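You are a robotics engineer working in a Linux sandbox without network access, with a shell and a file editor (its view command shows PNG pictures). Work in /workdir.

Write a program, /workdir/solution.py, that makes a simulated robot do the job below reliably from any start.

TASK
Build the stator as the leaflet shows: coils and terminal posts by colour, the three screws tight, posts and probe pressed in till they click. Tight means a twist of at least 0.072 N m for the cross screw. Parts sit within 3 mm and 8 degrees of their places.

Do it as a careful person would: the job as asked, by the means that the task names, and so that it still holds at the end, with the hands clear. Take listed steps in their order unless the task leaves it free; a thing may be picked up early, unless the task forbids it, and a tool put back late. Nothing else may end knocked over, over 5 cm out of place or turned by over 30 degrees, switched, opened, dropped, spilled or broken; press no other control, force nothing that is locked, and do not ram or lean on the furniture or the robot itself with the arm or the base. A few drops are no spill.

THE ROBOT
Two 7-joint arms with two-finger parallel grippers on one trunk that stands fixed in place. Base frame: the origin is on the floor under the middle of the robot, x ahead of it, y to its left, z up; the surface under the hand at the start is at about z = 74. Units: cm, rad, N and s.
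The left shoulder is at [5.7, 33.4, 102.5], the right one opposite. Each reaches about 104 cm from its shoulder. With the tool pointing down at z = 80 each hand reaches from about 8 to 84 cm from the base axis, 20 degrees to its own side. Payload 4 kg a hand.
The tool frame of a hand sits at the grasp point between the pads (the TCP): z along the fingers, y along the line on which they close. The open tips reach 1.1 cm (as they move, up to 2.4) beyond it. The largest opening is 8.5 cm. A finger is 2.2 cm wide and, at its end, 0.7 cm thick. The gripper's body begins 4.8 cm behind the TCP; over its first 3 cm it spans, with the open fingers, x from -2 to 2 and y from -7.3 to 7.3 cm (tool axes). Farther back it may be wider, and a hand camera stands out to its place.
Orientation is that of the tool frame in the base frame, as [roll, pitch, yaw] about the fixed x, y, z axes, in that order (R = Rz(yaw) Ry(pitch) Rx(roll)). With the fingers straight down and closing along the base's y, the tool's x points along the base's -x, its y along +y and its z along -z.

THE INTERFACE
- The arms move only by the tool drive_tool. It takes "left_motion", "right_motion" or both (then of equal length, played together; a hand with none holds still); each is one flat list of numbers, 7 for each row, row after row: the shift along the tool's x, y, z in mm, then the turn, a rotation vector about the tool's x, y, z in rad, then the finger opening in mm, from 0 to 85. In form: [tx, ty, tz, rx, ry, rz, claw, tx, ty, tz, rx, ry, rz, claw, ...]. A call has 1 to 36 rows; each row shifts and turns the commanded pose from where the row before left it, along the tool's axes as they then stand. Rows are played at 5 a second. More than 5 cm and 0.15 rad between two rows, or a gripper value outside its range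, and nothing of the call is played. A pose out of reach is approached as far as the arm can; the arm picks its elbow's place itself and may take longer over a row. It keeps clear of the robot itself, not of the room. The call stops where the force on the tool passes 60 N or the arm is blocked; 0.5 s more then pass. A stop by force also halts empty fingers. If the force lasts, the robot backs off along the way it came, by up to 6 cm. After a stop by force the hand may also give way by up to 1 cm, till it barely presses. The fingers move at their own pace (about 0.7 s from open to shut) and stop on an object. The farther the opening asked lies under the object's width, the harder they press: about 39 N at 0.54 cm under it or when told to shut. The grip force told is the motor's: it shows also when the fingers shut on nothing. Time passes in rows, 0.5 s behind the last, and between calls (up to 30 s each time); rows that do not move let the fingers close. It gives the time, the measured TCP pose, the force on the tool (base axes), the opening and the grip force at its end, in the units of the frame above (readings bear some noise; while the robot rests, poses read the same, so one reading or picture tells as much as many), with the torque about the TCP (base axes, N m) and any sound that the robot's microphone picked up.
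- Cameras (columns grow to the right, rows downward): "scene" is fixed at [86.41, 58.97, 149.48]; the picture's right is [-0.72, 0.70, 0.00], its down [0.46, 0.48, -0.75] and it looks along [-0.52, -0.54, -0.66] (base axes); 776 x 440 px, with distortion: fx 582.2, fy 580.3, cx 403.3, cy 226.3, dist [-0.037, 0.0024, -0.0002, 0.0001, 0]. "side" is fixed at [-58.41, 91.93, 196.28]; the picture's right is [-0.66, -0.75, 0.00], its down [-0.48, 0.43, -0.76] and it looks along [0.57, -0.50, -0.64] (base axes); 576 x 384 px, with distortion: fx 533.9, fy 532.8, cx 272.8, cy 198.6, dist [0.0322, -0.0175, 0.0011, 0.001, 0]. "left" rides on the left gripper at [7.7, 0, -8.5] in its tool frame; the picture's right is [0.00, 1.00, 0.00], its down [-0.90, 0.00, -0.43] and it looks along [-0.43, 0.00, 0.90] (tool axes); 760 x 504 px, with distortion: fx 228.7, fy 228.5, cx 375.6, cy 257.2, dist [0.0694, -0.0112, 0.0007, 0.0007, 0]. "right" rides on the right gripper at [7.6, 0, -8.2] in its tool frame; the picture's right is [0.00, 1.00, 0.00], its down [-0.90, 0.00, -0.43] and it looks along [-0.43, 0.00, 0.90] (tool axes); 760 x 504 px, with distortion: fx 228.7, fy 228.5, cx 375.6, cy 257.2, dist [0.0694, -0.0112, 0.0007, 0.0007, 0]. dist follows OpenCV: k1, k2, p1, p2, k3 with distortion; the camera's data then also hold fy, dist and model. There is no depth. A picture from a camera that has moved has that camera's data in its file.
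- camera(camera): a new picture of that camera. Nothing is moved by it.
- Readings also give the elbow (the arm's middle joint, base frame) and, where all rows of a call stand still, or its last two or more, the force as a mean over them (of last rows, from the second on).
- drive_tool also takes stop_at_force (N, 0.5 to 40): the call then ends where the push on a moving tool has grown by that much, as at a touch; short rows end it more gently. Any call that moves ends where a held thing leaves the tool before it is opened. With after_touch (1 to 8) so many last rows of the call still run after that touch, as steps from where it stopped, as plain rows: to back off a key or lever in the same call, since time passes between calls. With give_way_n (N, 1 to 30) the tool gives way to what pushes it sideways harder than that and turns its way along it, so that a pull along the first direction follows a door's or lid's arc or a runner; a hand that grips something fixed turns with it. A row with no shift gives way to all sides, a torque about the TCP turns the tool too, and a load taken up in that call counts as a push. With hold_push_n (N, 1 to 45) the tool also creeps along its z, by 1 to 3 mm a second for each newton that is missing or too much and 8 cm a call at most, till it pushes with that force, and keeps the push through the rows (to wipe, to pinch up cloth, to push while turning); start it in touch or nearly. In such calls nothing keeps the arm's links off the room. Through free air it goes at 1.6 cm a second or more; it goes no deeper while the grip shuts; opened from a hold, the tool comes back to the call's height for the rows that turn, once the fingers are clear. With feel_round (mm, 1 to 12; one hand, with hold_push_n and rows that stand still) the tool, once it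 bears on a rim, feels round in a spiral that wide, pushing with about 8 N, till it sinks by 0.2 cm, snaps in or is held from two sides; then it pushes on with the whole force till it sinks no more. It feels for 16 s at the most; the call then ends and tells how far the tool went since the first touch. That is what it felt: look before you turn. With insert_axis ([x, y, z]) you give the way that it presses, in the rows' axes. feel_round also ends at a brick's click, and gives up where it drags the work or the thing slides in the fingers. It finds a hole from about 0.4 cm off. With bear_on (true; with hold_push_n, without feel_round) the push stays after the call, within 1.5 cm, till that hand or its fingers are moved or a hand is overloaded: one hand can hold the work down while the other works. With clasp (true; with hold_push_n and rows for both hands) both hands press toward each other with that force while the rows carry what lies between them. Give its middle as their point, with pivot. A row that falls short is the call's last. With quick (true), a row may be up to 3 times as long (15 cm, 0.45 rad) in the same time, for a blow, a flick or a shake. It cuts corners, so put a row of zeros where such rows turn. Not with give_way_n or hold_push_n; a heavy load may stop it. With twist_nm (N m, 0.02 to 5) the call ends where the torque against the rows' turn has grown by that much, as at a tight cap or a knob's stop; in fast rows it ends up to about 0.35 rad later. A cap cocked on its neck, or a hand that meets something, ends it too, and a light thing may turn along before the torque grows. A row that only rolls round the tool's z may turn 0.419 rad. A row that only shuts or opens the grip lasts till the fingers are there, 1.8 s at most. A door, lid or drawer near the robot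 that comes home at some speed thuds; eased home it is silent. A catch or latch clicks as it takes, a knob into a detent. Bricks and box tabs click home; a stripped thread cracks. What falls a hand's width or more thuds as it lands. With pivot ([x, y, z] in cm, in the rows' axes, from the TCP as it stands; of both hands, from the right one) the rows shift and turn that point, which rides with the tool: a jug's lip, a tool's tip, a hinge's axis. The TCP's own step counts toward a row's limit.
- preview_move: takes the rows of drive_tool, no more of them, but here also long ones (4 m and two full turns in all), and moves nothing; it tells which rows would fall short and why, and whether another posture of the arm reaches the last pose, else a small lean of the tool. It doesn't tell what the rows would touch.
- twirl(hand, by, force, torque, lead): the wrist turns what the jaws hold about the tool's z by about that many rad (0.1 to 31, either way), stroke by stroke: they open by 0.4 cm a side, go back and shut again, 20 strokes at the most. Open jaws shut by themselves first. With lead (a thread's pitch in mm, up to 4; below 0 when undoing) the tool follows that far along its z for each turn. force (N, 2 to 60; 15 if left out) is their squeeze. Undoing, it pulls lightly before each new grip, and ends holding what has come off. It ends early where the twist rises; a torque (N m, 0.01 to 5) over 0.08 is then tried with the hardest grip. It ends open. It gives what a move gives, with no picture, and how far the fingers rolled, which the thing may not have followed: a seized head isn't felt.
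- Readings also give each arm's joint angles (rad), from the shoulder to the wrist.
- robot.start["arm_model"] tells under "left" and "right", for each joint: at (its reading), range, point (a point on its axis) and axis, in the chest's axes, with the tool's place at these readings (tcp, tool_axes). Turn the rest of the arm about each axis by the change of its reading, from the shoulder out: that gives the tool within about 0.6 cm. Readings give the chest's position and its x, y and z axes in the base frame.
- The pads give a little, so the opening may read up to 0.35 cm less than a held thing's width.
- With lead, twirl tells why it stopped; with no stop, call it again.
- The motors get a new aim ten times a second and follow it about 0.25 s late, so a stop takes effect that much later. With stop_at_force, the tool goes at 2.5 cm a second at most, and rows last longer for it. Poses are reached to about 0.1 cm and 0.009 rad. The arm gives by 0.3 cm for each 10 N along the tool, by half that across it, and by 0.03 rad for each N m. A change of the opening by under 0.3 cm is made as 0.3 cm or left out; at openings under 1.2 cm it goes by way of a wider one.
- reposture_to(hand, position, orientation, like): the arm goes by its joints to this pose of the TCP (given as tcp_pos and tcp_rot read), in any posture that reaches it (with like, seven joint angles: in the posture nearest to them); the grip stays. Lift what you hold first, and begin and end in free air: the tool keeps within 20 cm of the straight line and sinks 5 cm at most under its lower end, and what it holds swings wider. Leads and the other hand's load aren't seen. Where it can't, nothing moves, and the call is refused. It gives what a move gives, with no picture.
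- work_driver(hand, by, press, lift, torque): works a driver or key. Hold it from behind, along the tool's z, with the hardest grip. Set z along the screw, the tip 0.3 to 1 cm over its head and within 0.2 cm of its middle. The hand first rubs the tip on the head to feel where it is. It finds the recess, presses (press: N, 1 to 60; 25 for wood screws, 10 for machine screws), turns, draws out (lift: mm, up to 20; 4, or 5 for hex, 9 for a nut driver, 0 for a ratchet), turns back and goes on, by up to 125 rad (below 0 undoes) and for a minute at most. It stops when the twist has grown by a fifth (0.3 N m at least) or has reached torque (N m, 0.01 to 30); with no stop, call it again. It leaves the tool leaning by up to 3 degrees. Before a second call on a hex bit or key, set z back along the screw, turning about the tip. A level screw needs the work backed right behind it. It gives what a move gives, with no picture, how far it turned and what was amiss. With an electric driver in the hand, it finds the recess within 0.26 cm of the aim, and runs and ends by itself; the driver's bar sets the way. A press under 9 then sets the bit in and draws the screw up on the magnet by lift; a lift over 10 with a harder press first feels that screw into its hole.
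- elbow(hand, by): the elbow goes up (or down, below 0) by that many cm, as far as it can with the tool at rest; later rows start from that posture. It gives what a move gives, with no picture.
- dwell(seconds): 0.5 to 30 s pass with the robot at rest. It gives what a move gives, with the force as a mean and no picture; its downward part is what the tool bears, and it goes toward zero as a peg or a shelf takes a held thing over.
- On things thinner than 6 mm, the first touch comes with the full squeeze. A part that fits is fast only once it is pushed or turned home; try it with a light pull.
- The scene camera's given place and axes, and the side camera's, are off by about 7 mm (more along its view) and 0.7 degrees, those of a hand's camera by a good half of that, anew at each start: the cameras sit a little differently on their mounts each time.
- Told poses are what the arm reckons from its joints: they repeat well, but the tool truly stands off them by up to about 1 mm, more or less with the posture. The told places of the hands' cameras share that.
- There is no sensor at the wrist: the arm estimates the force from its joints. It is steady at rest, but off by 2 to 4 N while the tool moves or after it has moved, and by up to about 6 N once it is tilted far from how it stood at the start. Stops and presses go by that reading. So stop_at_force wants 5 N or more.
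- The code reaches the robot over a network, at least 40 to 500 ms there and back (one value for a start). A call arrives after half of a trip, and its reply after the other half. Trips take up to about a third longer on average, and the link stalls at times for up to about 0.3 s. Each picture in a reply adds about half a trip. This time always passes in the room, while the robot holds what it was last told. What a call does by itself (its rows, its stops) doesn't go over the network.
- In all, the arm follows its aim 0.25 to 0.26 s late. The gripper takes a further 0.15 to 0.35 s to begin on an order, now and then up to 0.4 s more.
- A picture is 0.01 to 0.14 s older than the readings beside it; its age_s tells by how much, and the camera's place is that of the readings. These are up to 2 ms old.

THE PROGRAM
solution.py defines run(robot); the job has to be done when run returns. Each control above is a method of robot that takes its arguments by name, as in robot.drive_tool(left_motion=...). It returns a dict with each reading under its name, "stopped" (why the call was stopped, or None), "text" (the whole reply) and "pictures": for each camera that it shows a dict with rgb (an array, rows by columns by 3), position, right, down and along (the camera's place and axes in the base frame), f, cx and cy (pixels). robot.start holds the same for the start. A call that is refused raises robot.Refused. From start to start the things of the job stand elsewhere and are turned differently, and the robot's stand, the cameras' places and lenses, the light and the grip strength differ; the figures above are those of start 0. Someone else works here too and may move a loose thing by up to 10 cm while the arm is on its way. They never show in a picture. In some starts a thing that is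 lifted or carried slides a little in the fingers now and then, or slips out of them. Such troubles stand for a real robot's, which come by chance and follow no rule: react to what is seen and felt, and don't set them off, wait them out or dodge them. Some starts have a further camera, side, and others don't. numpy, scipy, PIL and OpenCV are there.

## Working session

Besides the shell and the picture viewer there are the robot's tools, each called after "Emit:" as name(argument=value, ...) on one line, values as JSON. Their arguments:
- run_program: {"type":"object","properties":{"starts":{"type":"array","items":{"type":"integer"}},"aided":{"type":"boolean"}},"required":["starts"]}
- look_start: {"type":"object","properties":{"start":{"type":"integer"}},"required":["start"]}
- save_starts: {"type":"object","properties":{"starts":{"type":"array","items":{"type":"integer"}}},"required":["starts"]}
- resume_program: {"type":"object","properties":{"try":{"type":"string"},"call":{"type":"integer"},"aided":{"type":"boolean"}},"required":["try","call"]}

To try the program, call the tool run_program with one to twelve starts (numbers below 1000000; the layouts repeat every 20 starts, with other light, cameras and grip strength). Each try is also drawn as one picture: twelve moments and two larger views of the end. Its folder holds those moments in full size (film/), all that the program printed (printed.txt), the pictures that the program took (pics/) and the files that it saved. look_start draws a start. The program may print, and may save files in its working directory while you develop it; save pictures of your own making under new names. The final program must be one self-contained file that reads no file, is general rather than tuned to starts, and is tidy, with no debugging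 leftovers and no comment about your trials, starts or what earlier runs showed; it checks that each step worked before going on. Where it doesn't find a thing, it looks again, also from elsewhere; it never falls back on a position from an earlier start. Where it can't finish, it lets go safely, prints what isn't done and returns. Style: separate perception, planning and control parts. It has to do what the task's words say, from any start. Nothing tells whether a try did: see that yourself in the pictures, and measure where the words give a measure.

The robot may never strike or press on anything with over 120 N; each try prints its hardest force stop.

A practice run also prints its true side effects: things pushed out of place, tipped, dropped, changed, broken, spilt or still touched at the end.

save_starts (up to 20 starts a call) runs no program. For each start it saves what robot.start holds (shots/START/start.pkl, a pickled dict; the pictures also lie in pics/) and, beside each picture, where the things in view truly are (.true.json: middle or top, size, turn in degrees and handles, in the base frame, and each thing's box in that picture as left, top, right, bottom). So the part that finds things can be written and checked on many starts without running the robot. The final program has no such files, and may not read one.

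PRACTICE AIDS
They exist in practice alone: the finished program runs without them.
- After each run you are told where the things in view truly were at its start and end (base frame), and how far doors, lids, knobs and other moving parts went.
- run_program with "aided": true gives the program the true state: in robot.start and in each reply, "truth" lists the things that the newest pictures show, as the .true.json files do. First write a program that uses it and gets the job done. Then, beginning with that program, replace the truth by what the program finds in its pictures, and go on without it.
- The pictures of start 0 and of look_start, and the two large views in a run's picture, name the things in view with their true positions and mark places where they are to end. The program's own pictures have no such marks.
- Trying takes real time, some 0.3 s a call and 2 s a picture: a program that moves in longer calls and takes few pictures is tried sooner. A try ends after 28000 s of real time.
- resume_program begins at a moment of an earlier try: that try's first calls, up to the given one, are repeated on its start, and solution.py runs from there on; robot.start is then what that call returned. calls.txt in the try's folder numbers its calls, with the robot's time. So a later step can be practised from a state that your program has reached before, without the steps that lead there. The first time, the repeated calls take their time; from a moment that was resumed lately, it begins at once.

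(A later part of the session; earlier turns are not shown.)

```bash
cd /workdir && cat src/22_shapes.py src/24_scene.py
```

```text
# An outline gives the edges of a thing, in its own frame, as they show from an eye in that frame.

def faces_eye(edges, eye):
    """For the edges of a top face: whether the wall below them can be seen."""
    return (np.cross(edges.tangents, UP) * (eye - edges.points)).sum(1) > 0


def silhouette(edges, eye, depth):
    """A top face's edges, moved to the wall's foot where the wall shows."""
    return Edges(edges.points - depth * faces_eye(edges, eye)[:, None] * UP, edges.tangents, edges.contrasts)


def lit_top(edges, eye):
    """A coloured top face's edges; against its own wall it stands out only by being brighter."""
    return Edges(edges.points, edges.tangents,
                 np.where(faces_eye(edges, eye)[:, None], CONTRASTS["pale"], edges.contrasts))


def sector(material, inner, outer, height, first, last, count):
    return joined([arc(material, height * UP, outer, count, first, last),
                   arc(material, height * UP, inner, count, last, first),
                   line(material, polar(inner, first, height), polar(outer, first, height), 3),
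                   line(material, polar(outer, last, height), polar(inner, last, height), 3)])


def plate_outline(eye):
    """What shows of the housing at every stage."""
    edges = [arc("pale", PROBE_HOLE, 0.8, 16), arc("dark", PROBE_HOLE, 0.3, 8)]
    for quarter in range(4):
        ends = apply(turn(z=quarter * np.pi / 2), [[PLATE_HALF, -5, PLATE_TOP], [PLATE_HALF, 5, PLATE_TOP]])
        edges.append(silhouette(line("grey", *ends, 8), eye, PLATE_TOP))
    return joined(edges)


def housing_outline(eye):
    edges = [plate_outline(eye), arc("pale", 2.56 * UP, 1.8, 24)]
    for centre in polar(EAR_CIRCLE, EARS, PILLAR_TOP):
        edges += [arc("pale", centre, 0.7, 20), arc("dark", centre, 0.26, 10)]
    for colour, angles in POCKETS.items():
        for angle in angles:
            edges += [sector(colour, 4.67, 5.31, RIM_TOP, angle - rad(11.9), angle + rad(11.9), 3),
                      arc("pale", RIM_TOP * UP, 5.31, 6, angle + rad(14), angle + rad(46)),
                      arc("pale", RIM_TOP * UP, 4.67, 6, angle + rad(46), angle + rad(14))]
    return joined(edges)


def ring_outline(eye):
    top = RING_TOP * UP
    walls = [arc("dark", top, RING_INNER, 30, 2 * np.pi, 0)]
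    edges = []
    for angle in EARS:
        walls += [arc("dark", top, RING_OUTER, 5, angle + rad(a), angle + rad(a + 22)) for a in (16, 76)]
        walls.append(arc("dark", polar(EAR_CIRCLE, angle, RING_TOP), 0.8, 10, angle - 1.4, angle + 1.4))
    for colour, angle in SOCKETS.items():
        centre = polar(SOCKET_CIRCLE, angle, SOCKET_TOP)
        edges += [lit_top(arc(colour, centre, 0.755, 18), eye), arc("dark", centre, 0.267, 10)]
    for centre in polar(PIN_CIRCLE, np.arange(6) * np.pi / 3, RING_TOP + 0.02):
        edges.append(arc("copper", centre, 0.52, 12))
    return joined(edges + [silhouette(joined(walls), eye, RING_TOP)])


def coil_outline(colour):
    """The coloured caps of yoke and shoe; towards the winding only their tops stand out."""
    caps, tops = [], []
    for open_side, wound_side, top, depth, half, count in ((COIL_OUTER, 3.89, COIL_TOP, 0.85, rad(26.6), 14),
                                                           (COIL_INNER, 2.35, 4.95, 0.65, -rad(24.5), 8)):
        ends = [line(colour, polar(wound_side, -half, top), polar(open_side, -half, top), 6),
                line(colour, polar(open_side, half, top), polar(wound_side, half, top), 6)]
        caps.append((joined([arc(colour, top * UP, open_side, count, -half, half)] + ends), depth))
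        tops.append(arc(colour, top * UP, wound_side, count, half, -half))
    return lambda eye: joined([lit_top(joined(tops), eye)] + [silhouette(cap, eye, depth) for cap, depth in caps])


def bow(inner, outer, half):
    """The corners of a piece of a ring, anticlockwise."""
    fan = np.linspace(-half, half, 4)
    return np.r_[polar(outer, fan), polar(inner, fan[::-1])]


COIL_CORNERS = np.r_[bow(*YOKE[:3]), bow(*SHOE[:3])]


def prism_edges(material, corners, low, high, free, eye):
    """The border of what shows of an upright prism. Free tells which of its foot and top aren't covered."""
    following = np.roll(corners, -1, 0)
    walls = 1 * ((np.cross(following - corners, UP) * (eye - corners)).sum(1) > 0)
    foot, top = free[0] and eye[2] < low, free[1] and eye[2] > high
    lines = [(a + low * UP, b + low * UP, wall - foot) for a, b, wall in zip(corners, following, walls)]
    lines += [(a + high * UP, b + high * UP, top - wall) for a, b, wall in zip(corners, following, walls)]
    lines += [(a + low * UP, a + high * UP, sense) for a, sense in zip(corners, np.roll(walls, 1) - walls)]
    return joined([line(material, *(a, b)[::sense], int(2 + 2.5 * np.linalg.norm(b - a)))
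                   for a, b, sense in lines if sense])


def toppled_outline(colour):
    """A coil's four caps and its pin, as they show from any side."""
    body = [box((2.3, -0.95, 0.3), (3.85, 0.95, 4.7))]
    for inner, outer, half, heights in (YOKE, SHOE):
        body += [solid(bow(inner, outer, half)[[k, k + 1, 6 - k, 7 - k]], 0, heights[3]) for k in range(3)]
    pin = circle(0.17, 4, 0) + polar(PIN_CIRCLE, 0)
    caps = [(bow(*shape), *heights[k:k + 2], (k == 0, k == 2)) for *shape, heights in (YOKE, SHOE) for k in (0, 2)]
    hulls = [solid(corners[[0, 1, 2, 3, 4, 7]], low, high) for corners, low, high, _ in caps]

    def outline(eye):
        edges = [prism_edges("brass", pin, COIL_TOP + 0.15, PIN_TOP, (False, True), eye)] * 3
        for cap, twin in zip(caps, np.roll(hulls, 2, 0)):
            border = prism_edges(colour, *cap, eye)
            edges.append(border[~crosses([twin], eye, 2 * border.points - eye, 0.05)])
        edges = joined(edges)
        return edges[~crosses(body, eye, edges.points + 0.15 * unit(eye - edges.points))]
    return outline


def peg_outline(peg):
    def outline(eye):
        sight = unit(peg.middle - eye)
        side = unit(np.cross(sight, UP))
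        lengthwise = np.cross(side, sight)
        parts = []
        for index, (first, last, radius, material) in enumerate(peg.sections):
            count = int(2 + 6 * (last - first))
            across = np.arctan2(side[1], side[0])
            sense = np.sign(np.cross(UP, side) @ lengthwise) * np.pi
            edges = joined([line(material, radius * side + first * UP, radius * side + last * UP, count),
                            line(material, last * UP - radius * side, first * UP - radius * side, count),
                            arc(material, last * UP, radius, int(3 + 10 * radius), across, across + sense),
                            arc(material, first * UP, radius, int(3 + 10 * radius), across + sense,
                                across + 2 * sense)])
            keep = np.ones(len(edges.points), bool)
            for other, (low, high, wide, stuff) in enumerate(peg.sections):
                if other != index and ((other - index) * sight[2] < 0 or stuff == material):
                    half = np.sqrt(np.maximum(wide ** 2 - (edges.points @ side) ** 2, 0))
                    place, bulge = edges.points @ lengthwise, half * abs(sight[2]) + 0.03
                    keep &= ~((half > 0.05) & (place > low * lengthwise[2] - bulge)
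                              & (place < high * lengthwise[2] + bulge))
            parts.append(edges[keep])
        return joined(parts)
    return outline


def driver_outline(eye):
    """The driver's edges, but for where it is pointed or rounded."""
    edges = peg_outline(DRIVER)(eye)
    heights = edges.points[:, 2]
    return edges[~np.any([(low < heights) & (heights < high)
                          for low, high in ((-1, 0.5), (10.1, 11), (12.75, 14.8), (19.5, 21))], 0)]


def bit_outline(eye):
    """The end of the driver's shaft, which looks dark from the hand that holds it."""
    radius, toward = DRIVER.sections[0][2], np.arctan2(eye[1], eye[0])
    side = polar(radius, toward + np.pi / 2)
    return joined([line("dark", side + 0.6 * UP, side + 5 * UP, 12), line("dark", 5 * UP - side, 0.6 * UP - side, 12),
                   arc("dark", 0.5 * UP, radius, 8, toward - 0.8, toward + 0.8)])


def rack_outline(eye):
    corners = np.array([(1, 1, 0), (-1, 1, 0), (-1, -1, 0), (1, -1, 0)]) * [RACK_LENGTH / 2, RACK_WIDTH / 2, 0]
    corners[:, 2] = RACK_TOP
    sides = [line("pale", corners[k], corners[k + 1], 16) for k in (0, 2)]
    return joined(sides + [arc("dark", hole, 0.22, 8) for hole in RACK_HOLES])


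def leaflet_outline(eye):
    corners = on_leaflet((0, 0.5), (1, -1))[[2, 0, 1, 3]]
    return joined([line("pale", corners[k], corners[k + 1], count) for k, count in enumerate((8, 30, 8))])


def pads_outline(gap):
    tip, half = fingertip(gap), gap / 2 + 0.03
    corners = [((1.1, half + 0.12, tip - 0.373), (1.1, half + 0.55, tip - 0.373), 4),
               ((1.1, half + 0.637, tip - 0.6), (1.1, half + 0.637, tip - 1.15), 5),
               ((-0.6, half, tip), (0.6, half, tip), 6),
               ((-1.11, half, tip - 3.5), (-1.11, half, tip - 0.8), 14)]
    mirror = np.array([1, -1, 1])
    edges = joined([line("dark", last, first, count) for first, last, count in corners]
                   + [line("dark", mirror * first, mirror * last, count) for first, last, count in corners])
    return lambda eye: edges


def grid(xs, ys, z):
    return np.array([(x, y, z) for x in xs for y in ys], float)


def circle(radius, count, z):
    return polar(radius, np.arange(count) * 2 * np.pi / count, z)


def around(centres, radius, count=4):
    return (np.reshape(centres, (-1, 1, 3)) + circle(radius, count, 0)).reshape(-1, 3)


def housing_pattern(empty):
    tops = np.r_[polar(EAR_CIRCLE, EARS, PILLAR_TOP), [PROBE_HOLE]]
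    marks = [("pale", around(top, 0.48)) for top in tops]
    marks += [("grey", polar(8.4, rad([45, 135, 315]), PLATE_TOP)), ("not pale", around(tops, 1.1))]
    if not empty:
        return Pattern("pale", tops[:3], marks + [("not pale", tops), ("not bench", circle(6.6, 12, 1.2))], 90)
    for colour, angles in POCKETS.items():
        marks += [(colour, polar(5.0, angle + rad([-6, 0, 6]), RIM_TOP)) for angle in angles]
    return Pattern("blue", polar(5.0, POCKETS["blue"], RIM_TOP), marks, 72)


def ring_pattern():
    marks = [(colour, around(polar(SOCKET_CIRCLE, angle, SOCKET_TOP), 0.5)) for colour, angle in SOCKETS.items()]
    marks += [("dark", polar(PIN_CIRCLE, rad([30, 150, 270]), RING_TOP)),
              ("dark", polar(5.6, EARS, RING_TOP)),
              ("copper", around(circle(PIN_CIRCLE, 6, RING_TOP), 0.38))]
    return Pattern("blue", polar(SOCKET_CIRCLE, SOCKETS["blue"], SOCKET_TOP)[None], marks, 72)


def coil_pattern(colour):
    fan = rad(np.linspace(-22, 22, 5))
    beside = np.r_[polar(4.3, rad([-38, 38]), COIL_TOP), polar(2.2, rad([-50, 50]), 4.95),
                   polar(5.6, fan[::2], COIL_TOP), polar(1.0, fan[2:3], 4.95)]
    marks = [(colour, polar(4.26, fan[:2], COIL_TOP)), (colour, polar(4.26, fan[3:], COIL_TOP)),
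             (colour, polar(2.2, fan, 4.95)), ("not " + colour, beside),
             ("copper", polar(3.1, fan[1:4], 4.7)), ("not bench", polar(3.3, 0, np.array([1.0, 2.5, 4.0])))]
    return Pattern(colour, polar(4.26, 0, COIL_TOP)[None], marks)


def toppled(down):
    """A coil's pose on the bench, below its middle, when it lies on the side at an angle. Its pin is towards x."""
    pose = turn(y=np.pi / 2) @ turn(z=-down) @ shift(*-COIL_MIDDLE)
    return raised(pose, -apply(pose, COIL_CORNERS)[:, 2].min())


def toppled_pattern(colour, down):
    """The caps with the iron between them, on what faces up, and the pin on one end only."""
    pose, marks = toppled(down), []
    for inner, outer, half, heights in (YOKE, SHOE):
        skin = np.r_[polar(inner, half * np.linspace(-0.8, 0.8, 5)), polar(outer, half * np.linspace(-0.8, 0.8, 5)),
                     polar((inner + outer) / 2, np.array([-half, half]))]
        skin = skin[np.argsort(-apply(pose, skin)[:, 2])[:4]]
        if apply(pose, skin)[:, 2].max() > 1.4:
            marks += [(colour, skin + np.mean(cap) * UP) for cap in (heights[2:], heights[:2])]
            iron = np.concatenate([skin + z * UP for z in (1.1, 2.5, 3.8)])
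            marks += [("not bench", iron), ("not " + colour, iron)]
    pin = polar(PIN_CIRCLE, 0, np.array([5.7, 5.95]))
    marks += [("not bench", pin), ("bench", polar(PIN_CIRCLE, rad([-15, 0, 15]), -1.2))]
    marks = [(material, apply(pose, points)) for material, points in marks]
    return Pattern(colour, marks[0][1].mean(0)[None], marks)


def lying(peg):
    """A lying peg's pose in a frame on the bench below its middle, with x towards its head."""
    return shift(z=peg.height) @ turn(y=np.pi / 2 - peg.lean) @ shift(z=-peg.length / 2)


def peg_pattern(peg):
    marks, beside = [], []
    for first, last, radius, material in peg.sections:
        lengths = first + (last - first) * np.array([0.2, 0.5, 0.8])
        marks.append((material, [(0, y * radius, z) for z in lengths for y in (-0.5, 0, 0.5)]))
        beside += [(0, y * (radius + 0.35), lengths[1]) for y in (-1, 1)]
    main = max(peg.sections, key=lambda section: (section[1] - section[0]) * section[2])[3]
    marks += [("bench", beside), ("bench", [(0, 0, -0.55), (0, 0, peg.length + 0.7)]), ("not " + main, beside)]
    marks = [(material, apply(lying(peg), points)) for material, points in marks]
    anchor = next(points.mean(0) for material, points in marks if material == main)
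    return Pattern(main, anchor[None], marks, 24)


def upended_pattern():
    """A screw that stands on its head."""
    head, beside = circle(0.27, 8, 0.4), circle(0.8, 12, 0.2)
    return Pattern("steel", 0.6 * UP[None], [("steel", head), ("steel", np.array([[1.0], [1.4], [1.8]]) * UP),
                                             ("bench", beside), ("not steel", beside)], 1)


def driver_pattern():
    def strip(heights, sides):
        return apply(lying(DRIVER), [(0, y, z) for z in heights for y in sides])

    marks = [("yellow", strip((10.9, 11.9), (-0.7, 0, 0.7))), ("dark", strip((13.9, 15.8, 17.8), (-0.9, 0, 0.9))),
             ("yellow", strip((19.8,), (-0.9, 0, 0.9))), ("bench", strip((1, 4, 7), (-1.0, 1.0))),
             ("not dark", strip((11.4, 16), (-2.6, 2.6))), ("not bench", strip((0.9, 3, 5.5, 8), (0,)))]
    return Pattern("yellow", marks[0][1].mean(0)[None], marks, 60)


def rack_pattern():
    lengths = np.linspace(-1, 1, 9) * (RACK_LENGTH / 2 - 0.6)
    marks = [("pale", grid(half, (-1.1, 1.1), RACK_TOP)) for half in (lengths[:2], lengths[2:7], lengths[7:])]
    marks += [("bench", grid(lengths, (y,), 0.6)) for y in (-2.9, 2.9)]
    marks += [("not pale", grid((x,), (-1, 0, 1), 0.6)) for x in (-14.6, 14.6)]
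    return Pattern("pale", np.array([[0, 0, RACK_TOP]]), marks, 60)


def on_leaflet(ups, sides):
    """Points on the leaflet's face: a share of the way up, and a share of the way to either side."""
    return np.array([LEAFLET_FOOT + up * (LEAFLET_TOP - LEAFLET_FOOT) + [0, side * LEAFLET_WIDTH / 2, 0]
< truncated lines 293-558 >
...@ shift(*hole.tip)

    def seated(self):
        """The fitted parts, in the base frame."""
        return [Thing(part.kind, self.housing.pose @ part.pose) for part in self.fitted]

    def solids(self, without=None, kinds=(LEAFLET, *BIG_TO_SMALL)):
        """The room that things take; the fitted parts go with the housing."""
        things = [thing for kind in kinds for thing in self.loose(kind) if thing is not without]
        if any(thing.kind is HOUSING for thing in things):
            things += self.seated()
        return [planes for thing in things for planes in thing.solids]

    def unseen(self):
        """Room to keep out of: at first all of the bench, later either side, where other work may stand."""
        sides = self.CELLS[0, self.bare.sum(0) > 15, 1]
        top = self.bench + LEAFLET_TOP[2]
        if not len(sides):
            return [box((20, -200, 0), (200, 200, top))]
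        return [box((20, -200, 0), (200, sides.min() - 12, top)), box((20, sides.max() + 12, 0), (200, 200, top))]

    def on_bench(self, spots, radius):
        """The share of bare bench around each spot."""
        cells = np.round(np.asarray(spots)[..., None, :2] + circle(radius, 12, 0)[:, :2] - self.CELLS[0, 0])
        inside = ((cells >= 0) & (cells < self.bare.shape)).all(-1)
        cells = np.clip(cells, 0, np.array(self.bare.shape) - 1).astype(int)
        return (self.bare[cells[..., 0], cells[..., 1]] & inside).mean(-1)

    def inland(self, spots):
        """How far spots lie from the edge of the bench, which is the biggest bare patch."""
        patches = cv2.connectedComponents(cv2.erode(self.bare.astype(np.uint8), np.ones((3, 3))))[1]
        cells = self.CELLS[patches == np.bincount(patches[patches > 0], minlength=1).argmax()]
        return 1 - room_from([solid(cv2.convexHull(cells.astype(np.float32))[:, 0], 0, 1000)], spots)

    def risk(self, spots):
        """How bad it would be to drop a thing from each spot: high up, or near the edge, housing or leaflet."""
        height, floor = spots[:, 2] - self.bench, spots * [1, 1, 0] + (self.bench + 0.1) * UP
        bounce = ramp(height, 5.5, 12)
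        spread = 12 + 18 * bounce
        return (0.02 * height + 0.5 * bounce + 7 * ramp(self.inland(spots) / spread, 1, 0) ** 2
                + (0.3 + 1.4 * bounce) * ramp(distance(spots, self.housing.middle), 17, 7)
                + 0.9 * ramp(room_from(self.solids(kinds=[LEAFLET]), floor) / spread, 0.9, 0))

    def has_room(self, kind, poses):
        """Whether a thing would lie well on the bench and clear of all others, in each pose."""
        balls = place_balls(poses, kind.balls)
        return ((room_from(self.solids(), balls[..., :3]) > balls[..., 3] + 2)
                & (self.on_bench(balls[..., :3], 4) > 0.7)).all(1)

    def free_spots(self, radius):
        """Places on the bench with bare room around them."""
        spots = self.CELLS[::2, ::2][self.bare[::2, ::2]]
        spots = np.c_[spots, np.full(len(spots), self.bench)]
        spots = spots[(self.on_bench(spots, radius + 1) > 0.8) & (self.on_bench(spots, radius / 2) > 0.8)]
        return spots[room_from(self.solids(), spots + 0.3 * UP) > radius]

    def note_bench(self, view):
        spots = np.concatenate([self.CELLS, np.full(self.bare.shape + (1,), self.bench)], -1)
        self.bare |= view.sees(spots, 0.3) & (view.shows("bench", view.project(spots)) > 0.6)

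    def find_leaflet(self, views):
        places = np.array(list(itertools.product(np.arange(50, 112, 2.0), np.arange(-36, 37, 3.0),
                                                 rad(np.arange(-42, 43, 7.0)))))
        scores = agreement(views, LEAFLET.pattern, places, self.bench)
        score, (x, y, yaw) = max((climb(views, LEAFLET.pattern, places[k], self.bench, 1.5)
                                  for k in np.argsort(-scores)[:6]), key=lambda pair: pair[0])
        if score > 0.5:
            pose = fit(views, leaflet_outline, upright(x, y, self.bench, yaw), [1, 1, 0, 0, 0, 0.05], (8, 5, 3, 2)).pose
            self.things = [thing for thing in self.things if thing.kind is not LEAFLET]
            self.things.append(Thing(LEAFLET, pose, score))

    def sight(self, view, kind, centre=None, within=np.inf):
        """The things of a kind that a view shows on the bench, but not on or behind bigger things."""
        bigger = BIG_TO_SMALL[:BIG_TO_SMALL.index(kind)] + [LEAFLET]
        if kind.peg is None or kind is SCREWDRIVER:
            bigger = [other for other in bigger if other is not RACK]
        others = self.solids(kinds=bigger) if kind is not HOUSING else []

        def allowed(spots, slack=0.5 if kind is SCREWS else 0.15):
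            near = np.flatnonzero((distance(spots, view.eye) < 1.5 * (view.eye[2] - self.bench))
                                  & (distance(spots, spots if centre is None else centre) < within))
            near = near[(self.on_bench(spots[near], 2 + kind.pattern.size / 2) > 0.3) & (self.inland(spots[near]) > 1)]
            return near[~crosses(others, view.eye, spots[near], slack)]

        def over_plate(spots):
            near = np.flatnonzero(distance(spots, self.housing.middle) < 16)
            return near[~crosses(others, view.eye, spots[near], 0.1)]

        found = matches(view, kind, self.bench, allowed, 2 * self.wanted(kind) + 1, 0.28)
        if kind is SCREWDRIVER and self.surveyed:
            found += matches(view, kind, self.bench + PLATE_TOP, over_plate, 1, 0.62)
        things = [Thing(kind, fitted.pose, (match + fitted.share) / 2) for match, fitted in found]
        things += [Thing(kind, fitted.pose, match * (0.15 + fitted.share)) for guise in kind.toppled if self.surveyed
                   for match, fitted in matches(view, guise, self.bench, allowed, 2, 0.6)]
        things = [thing for thing in things if thing.score > (0.7 if kind is SCREWS else 0.54)]
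        if kind is SCREWS and self.surveyed:
            for odd in self.screws_by_walls(view, allowed) + self.upended_screws(view, allowed):
                things += [odd] * all(distance(odd.middle, thing.middle) > 1.6 for thing in things)
        things = [thing for thing in things if room_from(others, thing.middle) > 0.1
                  and not any(mark.kind is kind and distance(mark.middle, thing.middle) < 0.7 for mark in self.marks)]
        if kind is SCREWS and things:
            shafts = self.shafts(view)
            things = [thing for thing in things if not any(self.lines_up(view, thing.middle, line) for line in shafts)]
        if kind.peg and kind is not SCREWDRIVER:
            things += [thing for thing in self.in_rack(view, kind)
                       if centre is None or distance(thing.middle, centre) < within]
        for thing in things:
            thing.range = np.linalg.norm(thing.middle - view.eye)
        return things

    def screws_by_walls(self, view, allowed):
        """Screws that lie against housing, rack or leaflet, with bare bench on one side only."""
        walls = [planes for kind in (HOUSING, RACK, LEAFLET) for thing in self.loose(kind) for planes in thing.solids]
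        walled = view.against(walls)

        def beside(spots):
            near = allowed(spots, 0.05)
            return near[(room_from(walls, spots[near]) < 1.5) & (np.linalg.norm(spots[near] - view.eye, axis=1) < 33)]

        def stands_out(pose):
            around = [[(x, side * y, 0.3) for x, y in ((-1.7, 0.15), (1.7, 0.15), (0, 0.9))] for side in (-1, 1)]
            return view.shows("bench", view.project(apply(pose, around))).min(1).max() > 0.5

        fits = [settled([walled], SCREWS, pose @ SCREWS.rest)
                for match, pose in search(walled, SCREWS.pattern, self.bench, beside, 2)
                if match > 0.84 and stands_out(pose)]
        return [Thing(SCREWS, found.pose, 0.4 + 0.4 * found.share) for found in fits if found.share > 0.5]

    def upended_screws(self, view, allowed):
        return [Thing(SCREWS, pose @ shift(z=SCREW.length) @ turn(x=np.pi), 0.7 * match)
                for match, pose in search(view, upended_pattern(), self.bench, allowed, 5) if match > 0.94]

    def shafts(self, view):
        """Points along the steel shafts of driver and probe, which look much like screws and may have been moved."""
        pegs = self.loose(SCREWDRIVER)
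        for kind in (SCREWDRIVER, SENSOR) if self.surveyed else ():
            pegs += [peg for peg in self.sight(view, kind) if peg.score > 0.7]
        return [apply(peg.pose, np.arange(-1, peg.kind.peg.length / 2 + 0.8, 0.5)[:, None] * UP) for peg in pegs]

    @staticmethod
    def lines_up(view, point, others):
        """Whether a view shows a point next to one of some others."""
        return distance(view.on_plane(view.project(others), point[2]), point).min() < 1.2

    def in_rack(self, view, kind):
        """The pegs of a kind that stand in the rack. A screw shows by hiding its hole."""
        if not self.loose(RACK):
            return []
        holes = apply(self.loose(RACK)[0].pose, RACK_HOLES)
        ways = holes - view.eye
        seen = view.sees(holes, 0.5) & (np.linalg.norm(ways, axis=1) < np.minimum(50, -1.4 * ways[:, 2]))
        if kind is SCREWS:
            seen &= ~crosses(self.solids(kinds=(SENSOR, *TERMINALS.values())), view.eye, holes, 0.4)
            grey = view.image.min(2)
            dots = view.sample(grey, view.project(holes[:, None] + grid(*[np.linspace(-0.2, 0.2, 5)] * 2, 0)))
            white = np.median(view.sample(grey, view.project(holes[:, None] + circle(1.1, 8, 0))), 1)
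            depth = (1 - dots.min(1) / white) * np.linalg.norm(ways, axis=1)
            seen &= white > 140
            usual = np.percentile(depth[seen], 65) if seen.sum() >= 3 else 0
            scores = 0.9 - 0.55 * depth / usual if usual > 6 else np.zeros(len(holes))
        else:
            low, high, radius, colour = max(kind.peg.sections, key=lambda section: section[1] - section[0]
                                            if section[3] != "steel" else 0)
            body = np.concatenate([circle(0.8 * radius, 8, RACK_FLOOR - RACK_TOP + z)
                                   for z in np.linspace(low, high, 5)[1:-1]])
            share = {name: view.shows(name, view.project(holes[:, None] + body)).mean(1)
                     for name in (colour, "red", "blue")}
            scores = 0.9 * ramp(share[colour], 0, 0.3)
            if colour == "yellow":
                scores *= ramp(share["red"] + share["blue"], 0.15, 0.05)
        return [Thing(kind, shift(*hole[:2], self.bench + RACK_FLOOR), score)
                for hole, score in zip(holes[seen], scores[seen]) if score > 0.55]

    def merge(self, new):
        """Adds a sighting; of two at one place, the nearer and better one counts."""
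        for old in self.things:
            if old.kind is new.kind and distance(old.middle, new.middle) < 0.5 + 0.6 * new.kind.pattern.size:
                old.views += 1
                if new.score - 0.004 * new.range > old.score - 0.004 * old.range and not old.lead:
                    old.pose, old.score, old.range = new.pose, new.score, new.range
                return
        self.things.append(new)

    def take_out(self, thing):
        """Forgets a thing that has been taken up. With the last of a kind go all that only looked like it."""
        last = self.wanted(thing.kind) == 1
        self.things = [other for other in self.things if other is not thing and not (last and other.kind is thing.kind)]

    def take_in(self, views, kinds):
        """Looks for kinds of things in views."""
        for view in views:
            self.note_bench(view)
        for kind in (kind for kind in BIG_TO_SMALL if kind in kinds and self.wanted(kind)):
            for view in views:
                for thing in self.sight(view, kind):
                    self.merge(thing)
            if kind in (HOUSING, RACK):
                for thing in self.loose(kind):
                    thing.pose = fit(views, kind.outline, thing.pose, [0.5, 0.5, 0, 0, 0, 0.05], (4, 3, 2)).pose

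    def check(self, view, thing):
        """Finds a thing again in a close view; it may have been moved. Forgets it if it isn't there."""
        for other in self.loose(RACK) + self.loose(SCREWDRIVER) + self.loose(LEAFLET):
            if other is not thing and room_from(other.solids, thing.middle) < 6:
                found = settled([view], other.kind, other.pose)
                other.pose = found.pose if found.share > 0.5 else other.pose
        rivals = [other.middle for other in self.loose(thing.kind) if other is not thing]
        found = [new for new in self.sight(view, thing.kind, thing.middle, 15)
                 if all(distance(new.middle, rival) > 1.5 for rival in rivals)]
        if not found:
            self.things.remove(thing)
            return False
        best = max(found, key=lambda new: new.score - 0.01 * distance(new.middle, thing.middle))
        if best.has_like_ends:
            best.pose, thing.lead = weigh_ends(view, thing, best)
        thing.pose, thing.score, thing.range, thing.views = best.pose, best.score, best.range, 4
        self.things = [other for other in self.things if other is thing or other.kind is not thing.kind
                       or distance(other.middle, thing.middle) > 1.5]
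        return True

    def check_housing(self, view):
        """Corrects the poses of housing and ring by a close view. Tells whether the housing has been moved."""
        found, moved = self.fit_stator(view, self.housing.pose), False
        if found.share < 0.45:
            places = search(view, housing_pattern(not self.ring), self.bench,
                            lambda spots: distance(spots, self.housing.middle) < 20, 3)
            best = best_of([found] + [self.fit_stator(view, pose) for _, pose in places])
            found, moved = best, best.share > 0.45 and best is not found
        if found.share > 0.45:
            self.housing.pose = found.pose
            if self.ring:
                ring = fit([view.behind(self.hiding())], ring_outline, found.pose @ self.ring.pose,
                           [0.1, 0.1, 0, 0, 0, 0.02], (3, 2, 1.5))
                self.ring.pose = inverse(found.pose) @ ring.pose if ring.share > 0.5 else self.ring.pose
        return moved

    def hiding(self):
        """The solids of the fitted parts that hide some of housing and ring."""
        return [planes for part in self.seated() if part.kind is not RING for planes in part.solids]

    def fit_stator(self, view, pose):
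        """Fits the housing, as far as it is built."""
        def with_ring(eye):
            ring = self.ring.pose
            return joined([plate_outline(eye), ring_outline(apply(inverse(ring), eye)).moved(ring)])

        hiding = placed(pose @ inverse(self.housing.pose), self.hiding())
        return fit([view.behind(hiding)], with_ring if self.ring else housing_outline, pose,
                   [0.3, 0.3, 0.06, 0, 0, 0.03])
```

```bash
cd /workdir && sed -n 288,302p src/22_shapes.py; sed -n 1,262p src/24_scene.py
```

```text
def on_leaflet(ups, sides):
    """Points on the leaflet's face: a share of the way up, and a share of the way to either side."""
    return np.array([LEAFLET_FOOT + up * (LEAFLET_TOP - LEAFLET_FOOT) + [0, side * LEAFLET_WIDTH / 2, 0]
                     for up in ups for side in sides])


def leaflet_pattern():
    across = np.linspace(-0.9, 0.9, 7)
    marks = [("pale", on_leaflet((0.04,), across)), ("bench", on_leaflet((0,), across) - [1.3, 0, 0])]
    for side in (-1, 1):
        marks += [("pale", on_leaflet((0.05, 0.2, 0.4), (0.94 * side,))),
                  ("bench", on_leaflet((0.02, 0.06), (1.08 * side,)))]
    return Pattern("pale", marks[0][1], marks)


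@dataclass(eq=False)
class Kind:
    """A sort of thing: how many there are, how it looks and what room it takes, in its own frame.

    Rest is its pose in the frame of its pattern, which lies on the bench. Balls cover it when carried.
    Toppled holds its other looks, for when it has fallen over.
    """
    name: str
    count: int
    pattern: Pattern
    outline: object
    solids: list
    balls: np.ndarray = None
    middle: tuple = (0, 0, 0)
    rest: np.ndarray = None
    peg: Peg = None
    toppled: tuple = ()


def coil_kind(colour):
    fan = rad(np.linspace(-27, 27, 4))
    outline = np.r_[polar(COIL_OUTER + 0.05, fan), polar(COIL_INNER, fan[[3, 0]])]
    kind = Kind(colour + " coil", 2, coil_pattern(colour), coil_outline(colour),
                [solid(outline, 0, COIL_TOP), drum(polar(PIN_CIRCLE, 0), 0.15, 0, PIN_TOP)],
                np.array([(3.4, y, z, 1.5) for y in (-0.8, 0.8) for z in (1.2, 4.0)]), COIL_MIDDLE, np.eye(4))
    kind.toppled = [replace(kind, pattern=toppled_pattern(colour, down), outline=toppled_outline(colour),
                            rest=toppled(down)) for down in rad([0, 119, 180, 241])]
    return kind


def ring_kind():
    solids = [drum(0, RING_OUTER, 0, RING_TOP)] + [drum(ear, 0.8, 0, RING_TOP) for ear in polar(EAR_CIRCLE, EARS)]
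    solids += [drum(polar(SOCKET_CIRCLE, angle), 0.76, 0, SOCKET_TOP) for angle in SOCKETS.values()]
    return Kind("ring", 1, ring_pattern(), ring_outline, solids,
                np.c_[circle(5.8, 12, 0.9), np.full(12, 1.1)], rest=np.eye(4))


def peg_kind(peg, count=1, pattern=None, outline=None):
    balls = [(0, 0, z, radius) for low, high, radius, _ in peg.sections
             for z in np.linspace(low, high, int(high - low) // 2 + 3)[1:-1]]
    return Kind(peg.name, count, pattern or peg_pattern(peg), outline or peg_outline(peg),
                [drum(0, radius, low, high) for low, high, radius, _ in peg.sections],
                np.array(balls), peg.middle, lying(peg), peg)


HOUSING = Kind("housing", 1, housing_pattern(True), housing_outline,
               [box((-PLATE_HALF, -PLATE_HALF, 0), (PLATE_HALF, PLATE_HALF, PLATE_TOP)), drum(0, 5.3, 0, RIM_TOP),
                drum(PROBE_HOLE, 0.8, 0, PROBE_HOLE[2])]
               + [drum(ear, 0.7, 0, PILLAR_TOP) for ear in polar(EAR_CIRCLE, EARS)], rest=np.eye(4))
RACK = Kind("rack", 1, rack_pattern(), rack_outline,
            [box((-RACK_LENGTH / 2, -RACK_WIDTH / 2, 0), (RACK_LENGTH / 2, RACK_WIDTH / 2, RACK_TOP)),
             box((-13.9, -RACK_WIDTH / 2, 0), (13.9, RACK_WIDTH / 2, 0.6))], rest=np.eye(4))
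LEAFLET = Kind("leaflet", 1, leaflet_pattern(), leaflet_outline,
               placed(turn(x=np.pi / 2), [solid([(-9.7, 0), (9.9, 0), (5.9, 26.8), (5.3, 26.8)], -21.1, 21.1)]))
COILS = {colour: coil_kind(colour) for colour in POCKETS}
RING = ring_kind()
SCREWS = peg_kind(SCREW, 3)
SCREWDRIVER = peg_kind(DRIVER, 1, driver_pattern(), driver_outline)
TERMINALS = {colour: peg_kind(peg) for colour, peg in POSTS.items()}
SENSOR = peg_kind(PROBE)
BIG_TO_SMALL = [HOUSING, RACK, RING, SCREWDRIVER, *COILS.values(), SENSOR, *TERMINALS.values(), SCREWS]


@dataclass(eq=False)
class Hole:
    """Where a peg goes: the place of its tip, in the frame of ring or housing, and how deep that lies."""
    kind: Kind
    tip: np.ndarray
    depth: float
    in_ring: bool = True


SCREW_HOLES = [Hole(SCREWS, polar(EAR_CIRCLE, angle, -0.3), RING_TOP + 0.3) for angle in EARS]
CLICK_HOLES = [Hole(TERMINALS[colour], polar(SOCKET_CIRCLE, angle, SOCKET_TOP - 0.9), 0.9)
               for colour, angle in SOCKETS.items()] + [Hole(SENSOR, PROBE_HOLE - 2.4 * UP, 2.4, False)]


@dataclass(eq=False)
class Thing:
    """A thing that was seen: how well it matched, from how far and in how many views; and grasps tried in vain.

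    Lead sums up by how much better it fitted close views than it would have the other way round.
    """
    kind: Kind
    pose: np.ndarray
    score: float = 1.0
    range: float = 0.0
    views: int = 1
    tried: tuple = ()
    lead: float = 0.0

    @property
    def middle(self):
        return apply(self.pose, self.kind.middle)

    @property
    def solids(self):
        return placed(self.pose, self.kind.solids)

    @property
    def stands(self):
        return self.pose[2, 2] > 0.8

    @property
    def has_like_ends(self):
        return self.kind in TERMINALS.values() and not self.stands

    @property
    def defies_grip(self):
        return self.pose[2, 2] < -0.8 or len(self.tried) > 3


def settled(views, kind, pose):
    """Fits a thing that rests on the bench to views. Thin shafts, like ends and arcs need several beginnings."""
    pivot = shift(*apply(pose, kind.middle))
    poses, spreads = [pose], [0.4, 0.4, 0.04, 0, 0, 0.12]
    if kind is SCREWDRIVER:
        poses = [about(apply(pose, 14 * UP), turn(z=yaw)) @ pose @ shift(z=slide)
                 for yaw in rad([-4, -2, 0, 2, 4]) for slide in (-0.7, 0, 0.6)]
    elif kind is LEAFLET:
        spreads = [0.4, 0.4, 0, 0, 0, 0.01]
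    elif kind in TERMINALS.values():
        poses.append(about(pivot[:3, 3], turn(z=np.pi)) @ pose)
    elif kind in COILS.values():
        poses += [pose @ turn(z=yaw) for yaw in rad([-14, -7, 7, 14])]
    elif kind.middle is COIL_MIDDLE:
        poses = [about(apply(pose, (COIL_MIDDLE[0], 0, COIL_TOP / 2)), turn(z=yaw)) @ pose @ shift(z=slide)
                 for yaw in (0, np.pi) for slide in (-0.5, 0, 0.5)]
        spreads = [0.4, 0.4, 0.1, 0.04, 0.04, 0.12]
    return best_of(fit(views, kind.outline, first, spreads, pivot=pivot) for first in poses)


def weigh_ends(view, old, new):
    """The likelier of a lying post's two poses, with its lead, from a new sighting and all before at that place."""
    pivot = shift(*new.middle)
    ahead, behind = (fit([view], new.kind.outline, about(new.middle, turn(z=yaw)) @ new.pose,
                         [0.4, 0.4, 0.04, 0, 0, 0.12], pivot=pivot) for yaw in (0, np.pi))
    lead = ahead.share - behind.share
    if distance(old.middle, new.middle) < 1:
        lead += old.lead * np.round(old.pose[:3, 2] @ new.pose[:3, 2])
    return (ahead if lead > 0 else behind).pose, abs(lead)


def matches(view, kind, floor, allowed, most, least):
    """Where a kind's pattern shows on a floor: how well each place agrees by colour, and the fit to its edges."""
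    return [(match, settled([view], kind, pose @ kind.rest))
            for match, pose in search(view, kind.pattern, floor, allowed, most) if match > least]


def best_of(fits):
    return max(fits, key=lambda result: result.share)


def in_fingers(view, kind, pose):
    """Fits a held part, given and found in the tool frame. It may have slid or tipped between the pads."""
    grip, pose = view.tool @ shift(z=fingertip(view.gap) - 0.5), view.tool @ pose
    found = fit([view], kind.outline, pose, [0.12, 0.05, 0.05, 0.01, 0.02, 0.01], (3, 2, 1.5), grip)
    if found.share < 0.75:
        slides = ((0, 0, 0), (0.4, 0, 0), (-0.4, 0, 0), (0, 0.5, 0), (0, 1.0, 0), (0, 0, 0.15), (0, 0, -0.15))
        slid = best_of(fit([view], kind.outline, grip @ shift(x, 0, z) @ turn(y=tip) @ inverse(grip) @ pose,
                           [0.3, 0.04, 0.3, 0.015, 0.1, 0.015], (6, 4, 3, 2, 1.5), grip) for x, z, tip in slides)
        found = slid if slid.share > found.share + 0.12 else found
    return replace(found, pose=inverse(view.tool) @ found.pose)


def bit_in_view(view, pose):
    """Fits the held driver's end, seen against the bench. It tips about the place where the pads hold it."""
    grip = view.tool @ shift(z=fingertip(view.gap) - 1.2)
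    firsts = [grip @ turn(x, y) @ inverse(grip) @ view.tool @ pose
              for x in np.linspace(-0.075, 0.075, 7) for y in np.linspace(-0.12, 0.12, 9)]
    found = best_of(fit([view], bit_outline, first, [0, 0, 0, 0.03, 0.03, 0], (4, 3, 2, 1.5), grip) for first in firsts)
    return Fit(inverse(view.tool) @ found.pose, found.share, found.sureness)


def in_seat(view, kind, seat):
    """Fits a part that was let go at its seat; it may have stuck higher up."""
    return best_of(fit([view], kind.outline, raised(seat, height), [0.1, 0.1, 0.3, 0.02, 0.02, 0.03],
                       pivot=shift(*apply(seat, kind.middle))) for height in (0, 0.8, 1.6))


def calibrate_colours(views):
    """Sets a camera's white balance so that the bench, which fills most of these views, looks as usual."""
    colours = []
    for view in views:
        spots = grid(np.arange(32, 75), view.eye[1] + np.arange(-30, 31), BENCH)
        colours.append(view.sample(view.rgb, view.project(spots[view.sees(spots, 0.5)])))
    colours = np.concatenate(colours) + 1.0
    gains = np.array(BENCH_COLOUR) / np.median(colours / colours[:, 1:2], 0)
    views[0].mount.gains = np.clip(gains, 0.65, 1.5).astype(np.float32)
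    for view in views:
        view.maps.clear()


def calibrate_by_pads(views):
    """Finds where a hand's camera sits from where the finger pads show."""
    sightings = [(view, pads_outline(view.gap), lambda six, v=view: inverse(v.told @ step(six)) @ v.tool, False)
                 for view in views]
    tries = [refine(sightings, [0.6, 0.6, 1.0, 0, 0, 0], (8, 5, 3, 2, 1.5), (x, y, z, 0, 0, 0))
             for x, y, z in itertools.product((0, -0.45, 0.45), (-0.25, 0.25), (0, -1, 1))]
    views[0].mount.error = max(tries, key=lambda result: result[1])[0]


def calibrate_by_housing(views, housing):
    """Finds how a hand's camera sits and where the housing is, from views at several yaws. Its height is known."""
    mount, sightings = views[0].mount, []
    for view in views:
        def seen(numbers, view=view):
            return inverse(view.told @ step(numbers[:6]))

        sightings += [(view, housing_outline, lambda n, seen=seen: seen(n) @ housing @ step(n[6:]), True),
                      (view, pads_outline(view.gap), lambda n, seen=seen, v=view: seen(n) @ v.tool, False)]
    spreads = [0.6, 0.6, 1.0, 0.01, 0.01, 0.01, 0.5, 0.5, 0.02, 0.003, 0.003, 0.05]
    numbers, share, _ = refine(sightings, spreads, (6, 4, 3, 2, 2, 1.5, 1.5), np.r_[mount.error, np.zeros(6)])
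    if share < 0.45:
        raise Setback("the housing doesn't look as it should")
    mount.error = numbers[:6]
    pose = housing @ step(numbers[6:])
    return upright(*pose[:3, 3], yaw_of(pose))


class Scene:
    """What is known of the bench: loose things, what is fitted into the housing, and marks that look like things."""

    CELLS = np.stack(np.meshgrid(np.arange(10.0, 105), np.arange(-85.0, 86), indexing="ij"), -1)

    def __init__(self):
        self.bench, self.surveyed = BENCH, False
        self.things, self.fitted, self.marks = [], [], []
        self.bare = np.zeros(self.CELLS.shape[:2], bool)

    def wanted(self, kind):
        """How many of a kind must still lie about."""
        return kind.count - sum(thing.kind is kind for thing in self.fitted)

    def loose(self, kind):
        """The likeliest things of a kind, as many as are wanted at most."""
        things = [thing for thing in self.things if thing.kind is kind]
        return sorted(things, key=lambda thing: -thing.score - 0.04 * min(thing.views, 4))[:self.wanted(kind)]

    def missing(self):
        return [kind for kind in BIG_TO_SMALL if len(self.loose(kind)) < self.wanted(kind)]

    @property
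    def housing(self):
        return self.loose(HOUSING)[0]

    @property
    def ring(self):
        """The fitted ring, or None."""
        return next((part for part in self.fitted if part.kind is RING), None)

    def seat(self, hole):
        """The pose of a peg in its hole."""
        return self.housing.pose @ (self.ring.pose if hole.in_ring else np.eye(4)) @ shift(*hole.tip)

    def seated(self):
        """The fitted parts, in the base frame."""
        return [Thing(part.kind, self.housing.pose @ part.pose) for part in self.fitted]

    def solids(self, without=None, kinds=(LEAFLET, *BIG_TO_SMALL)):
```

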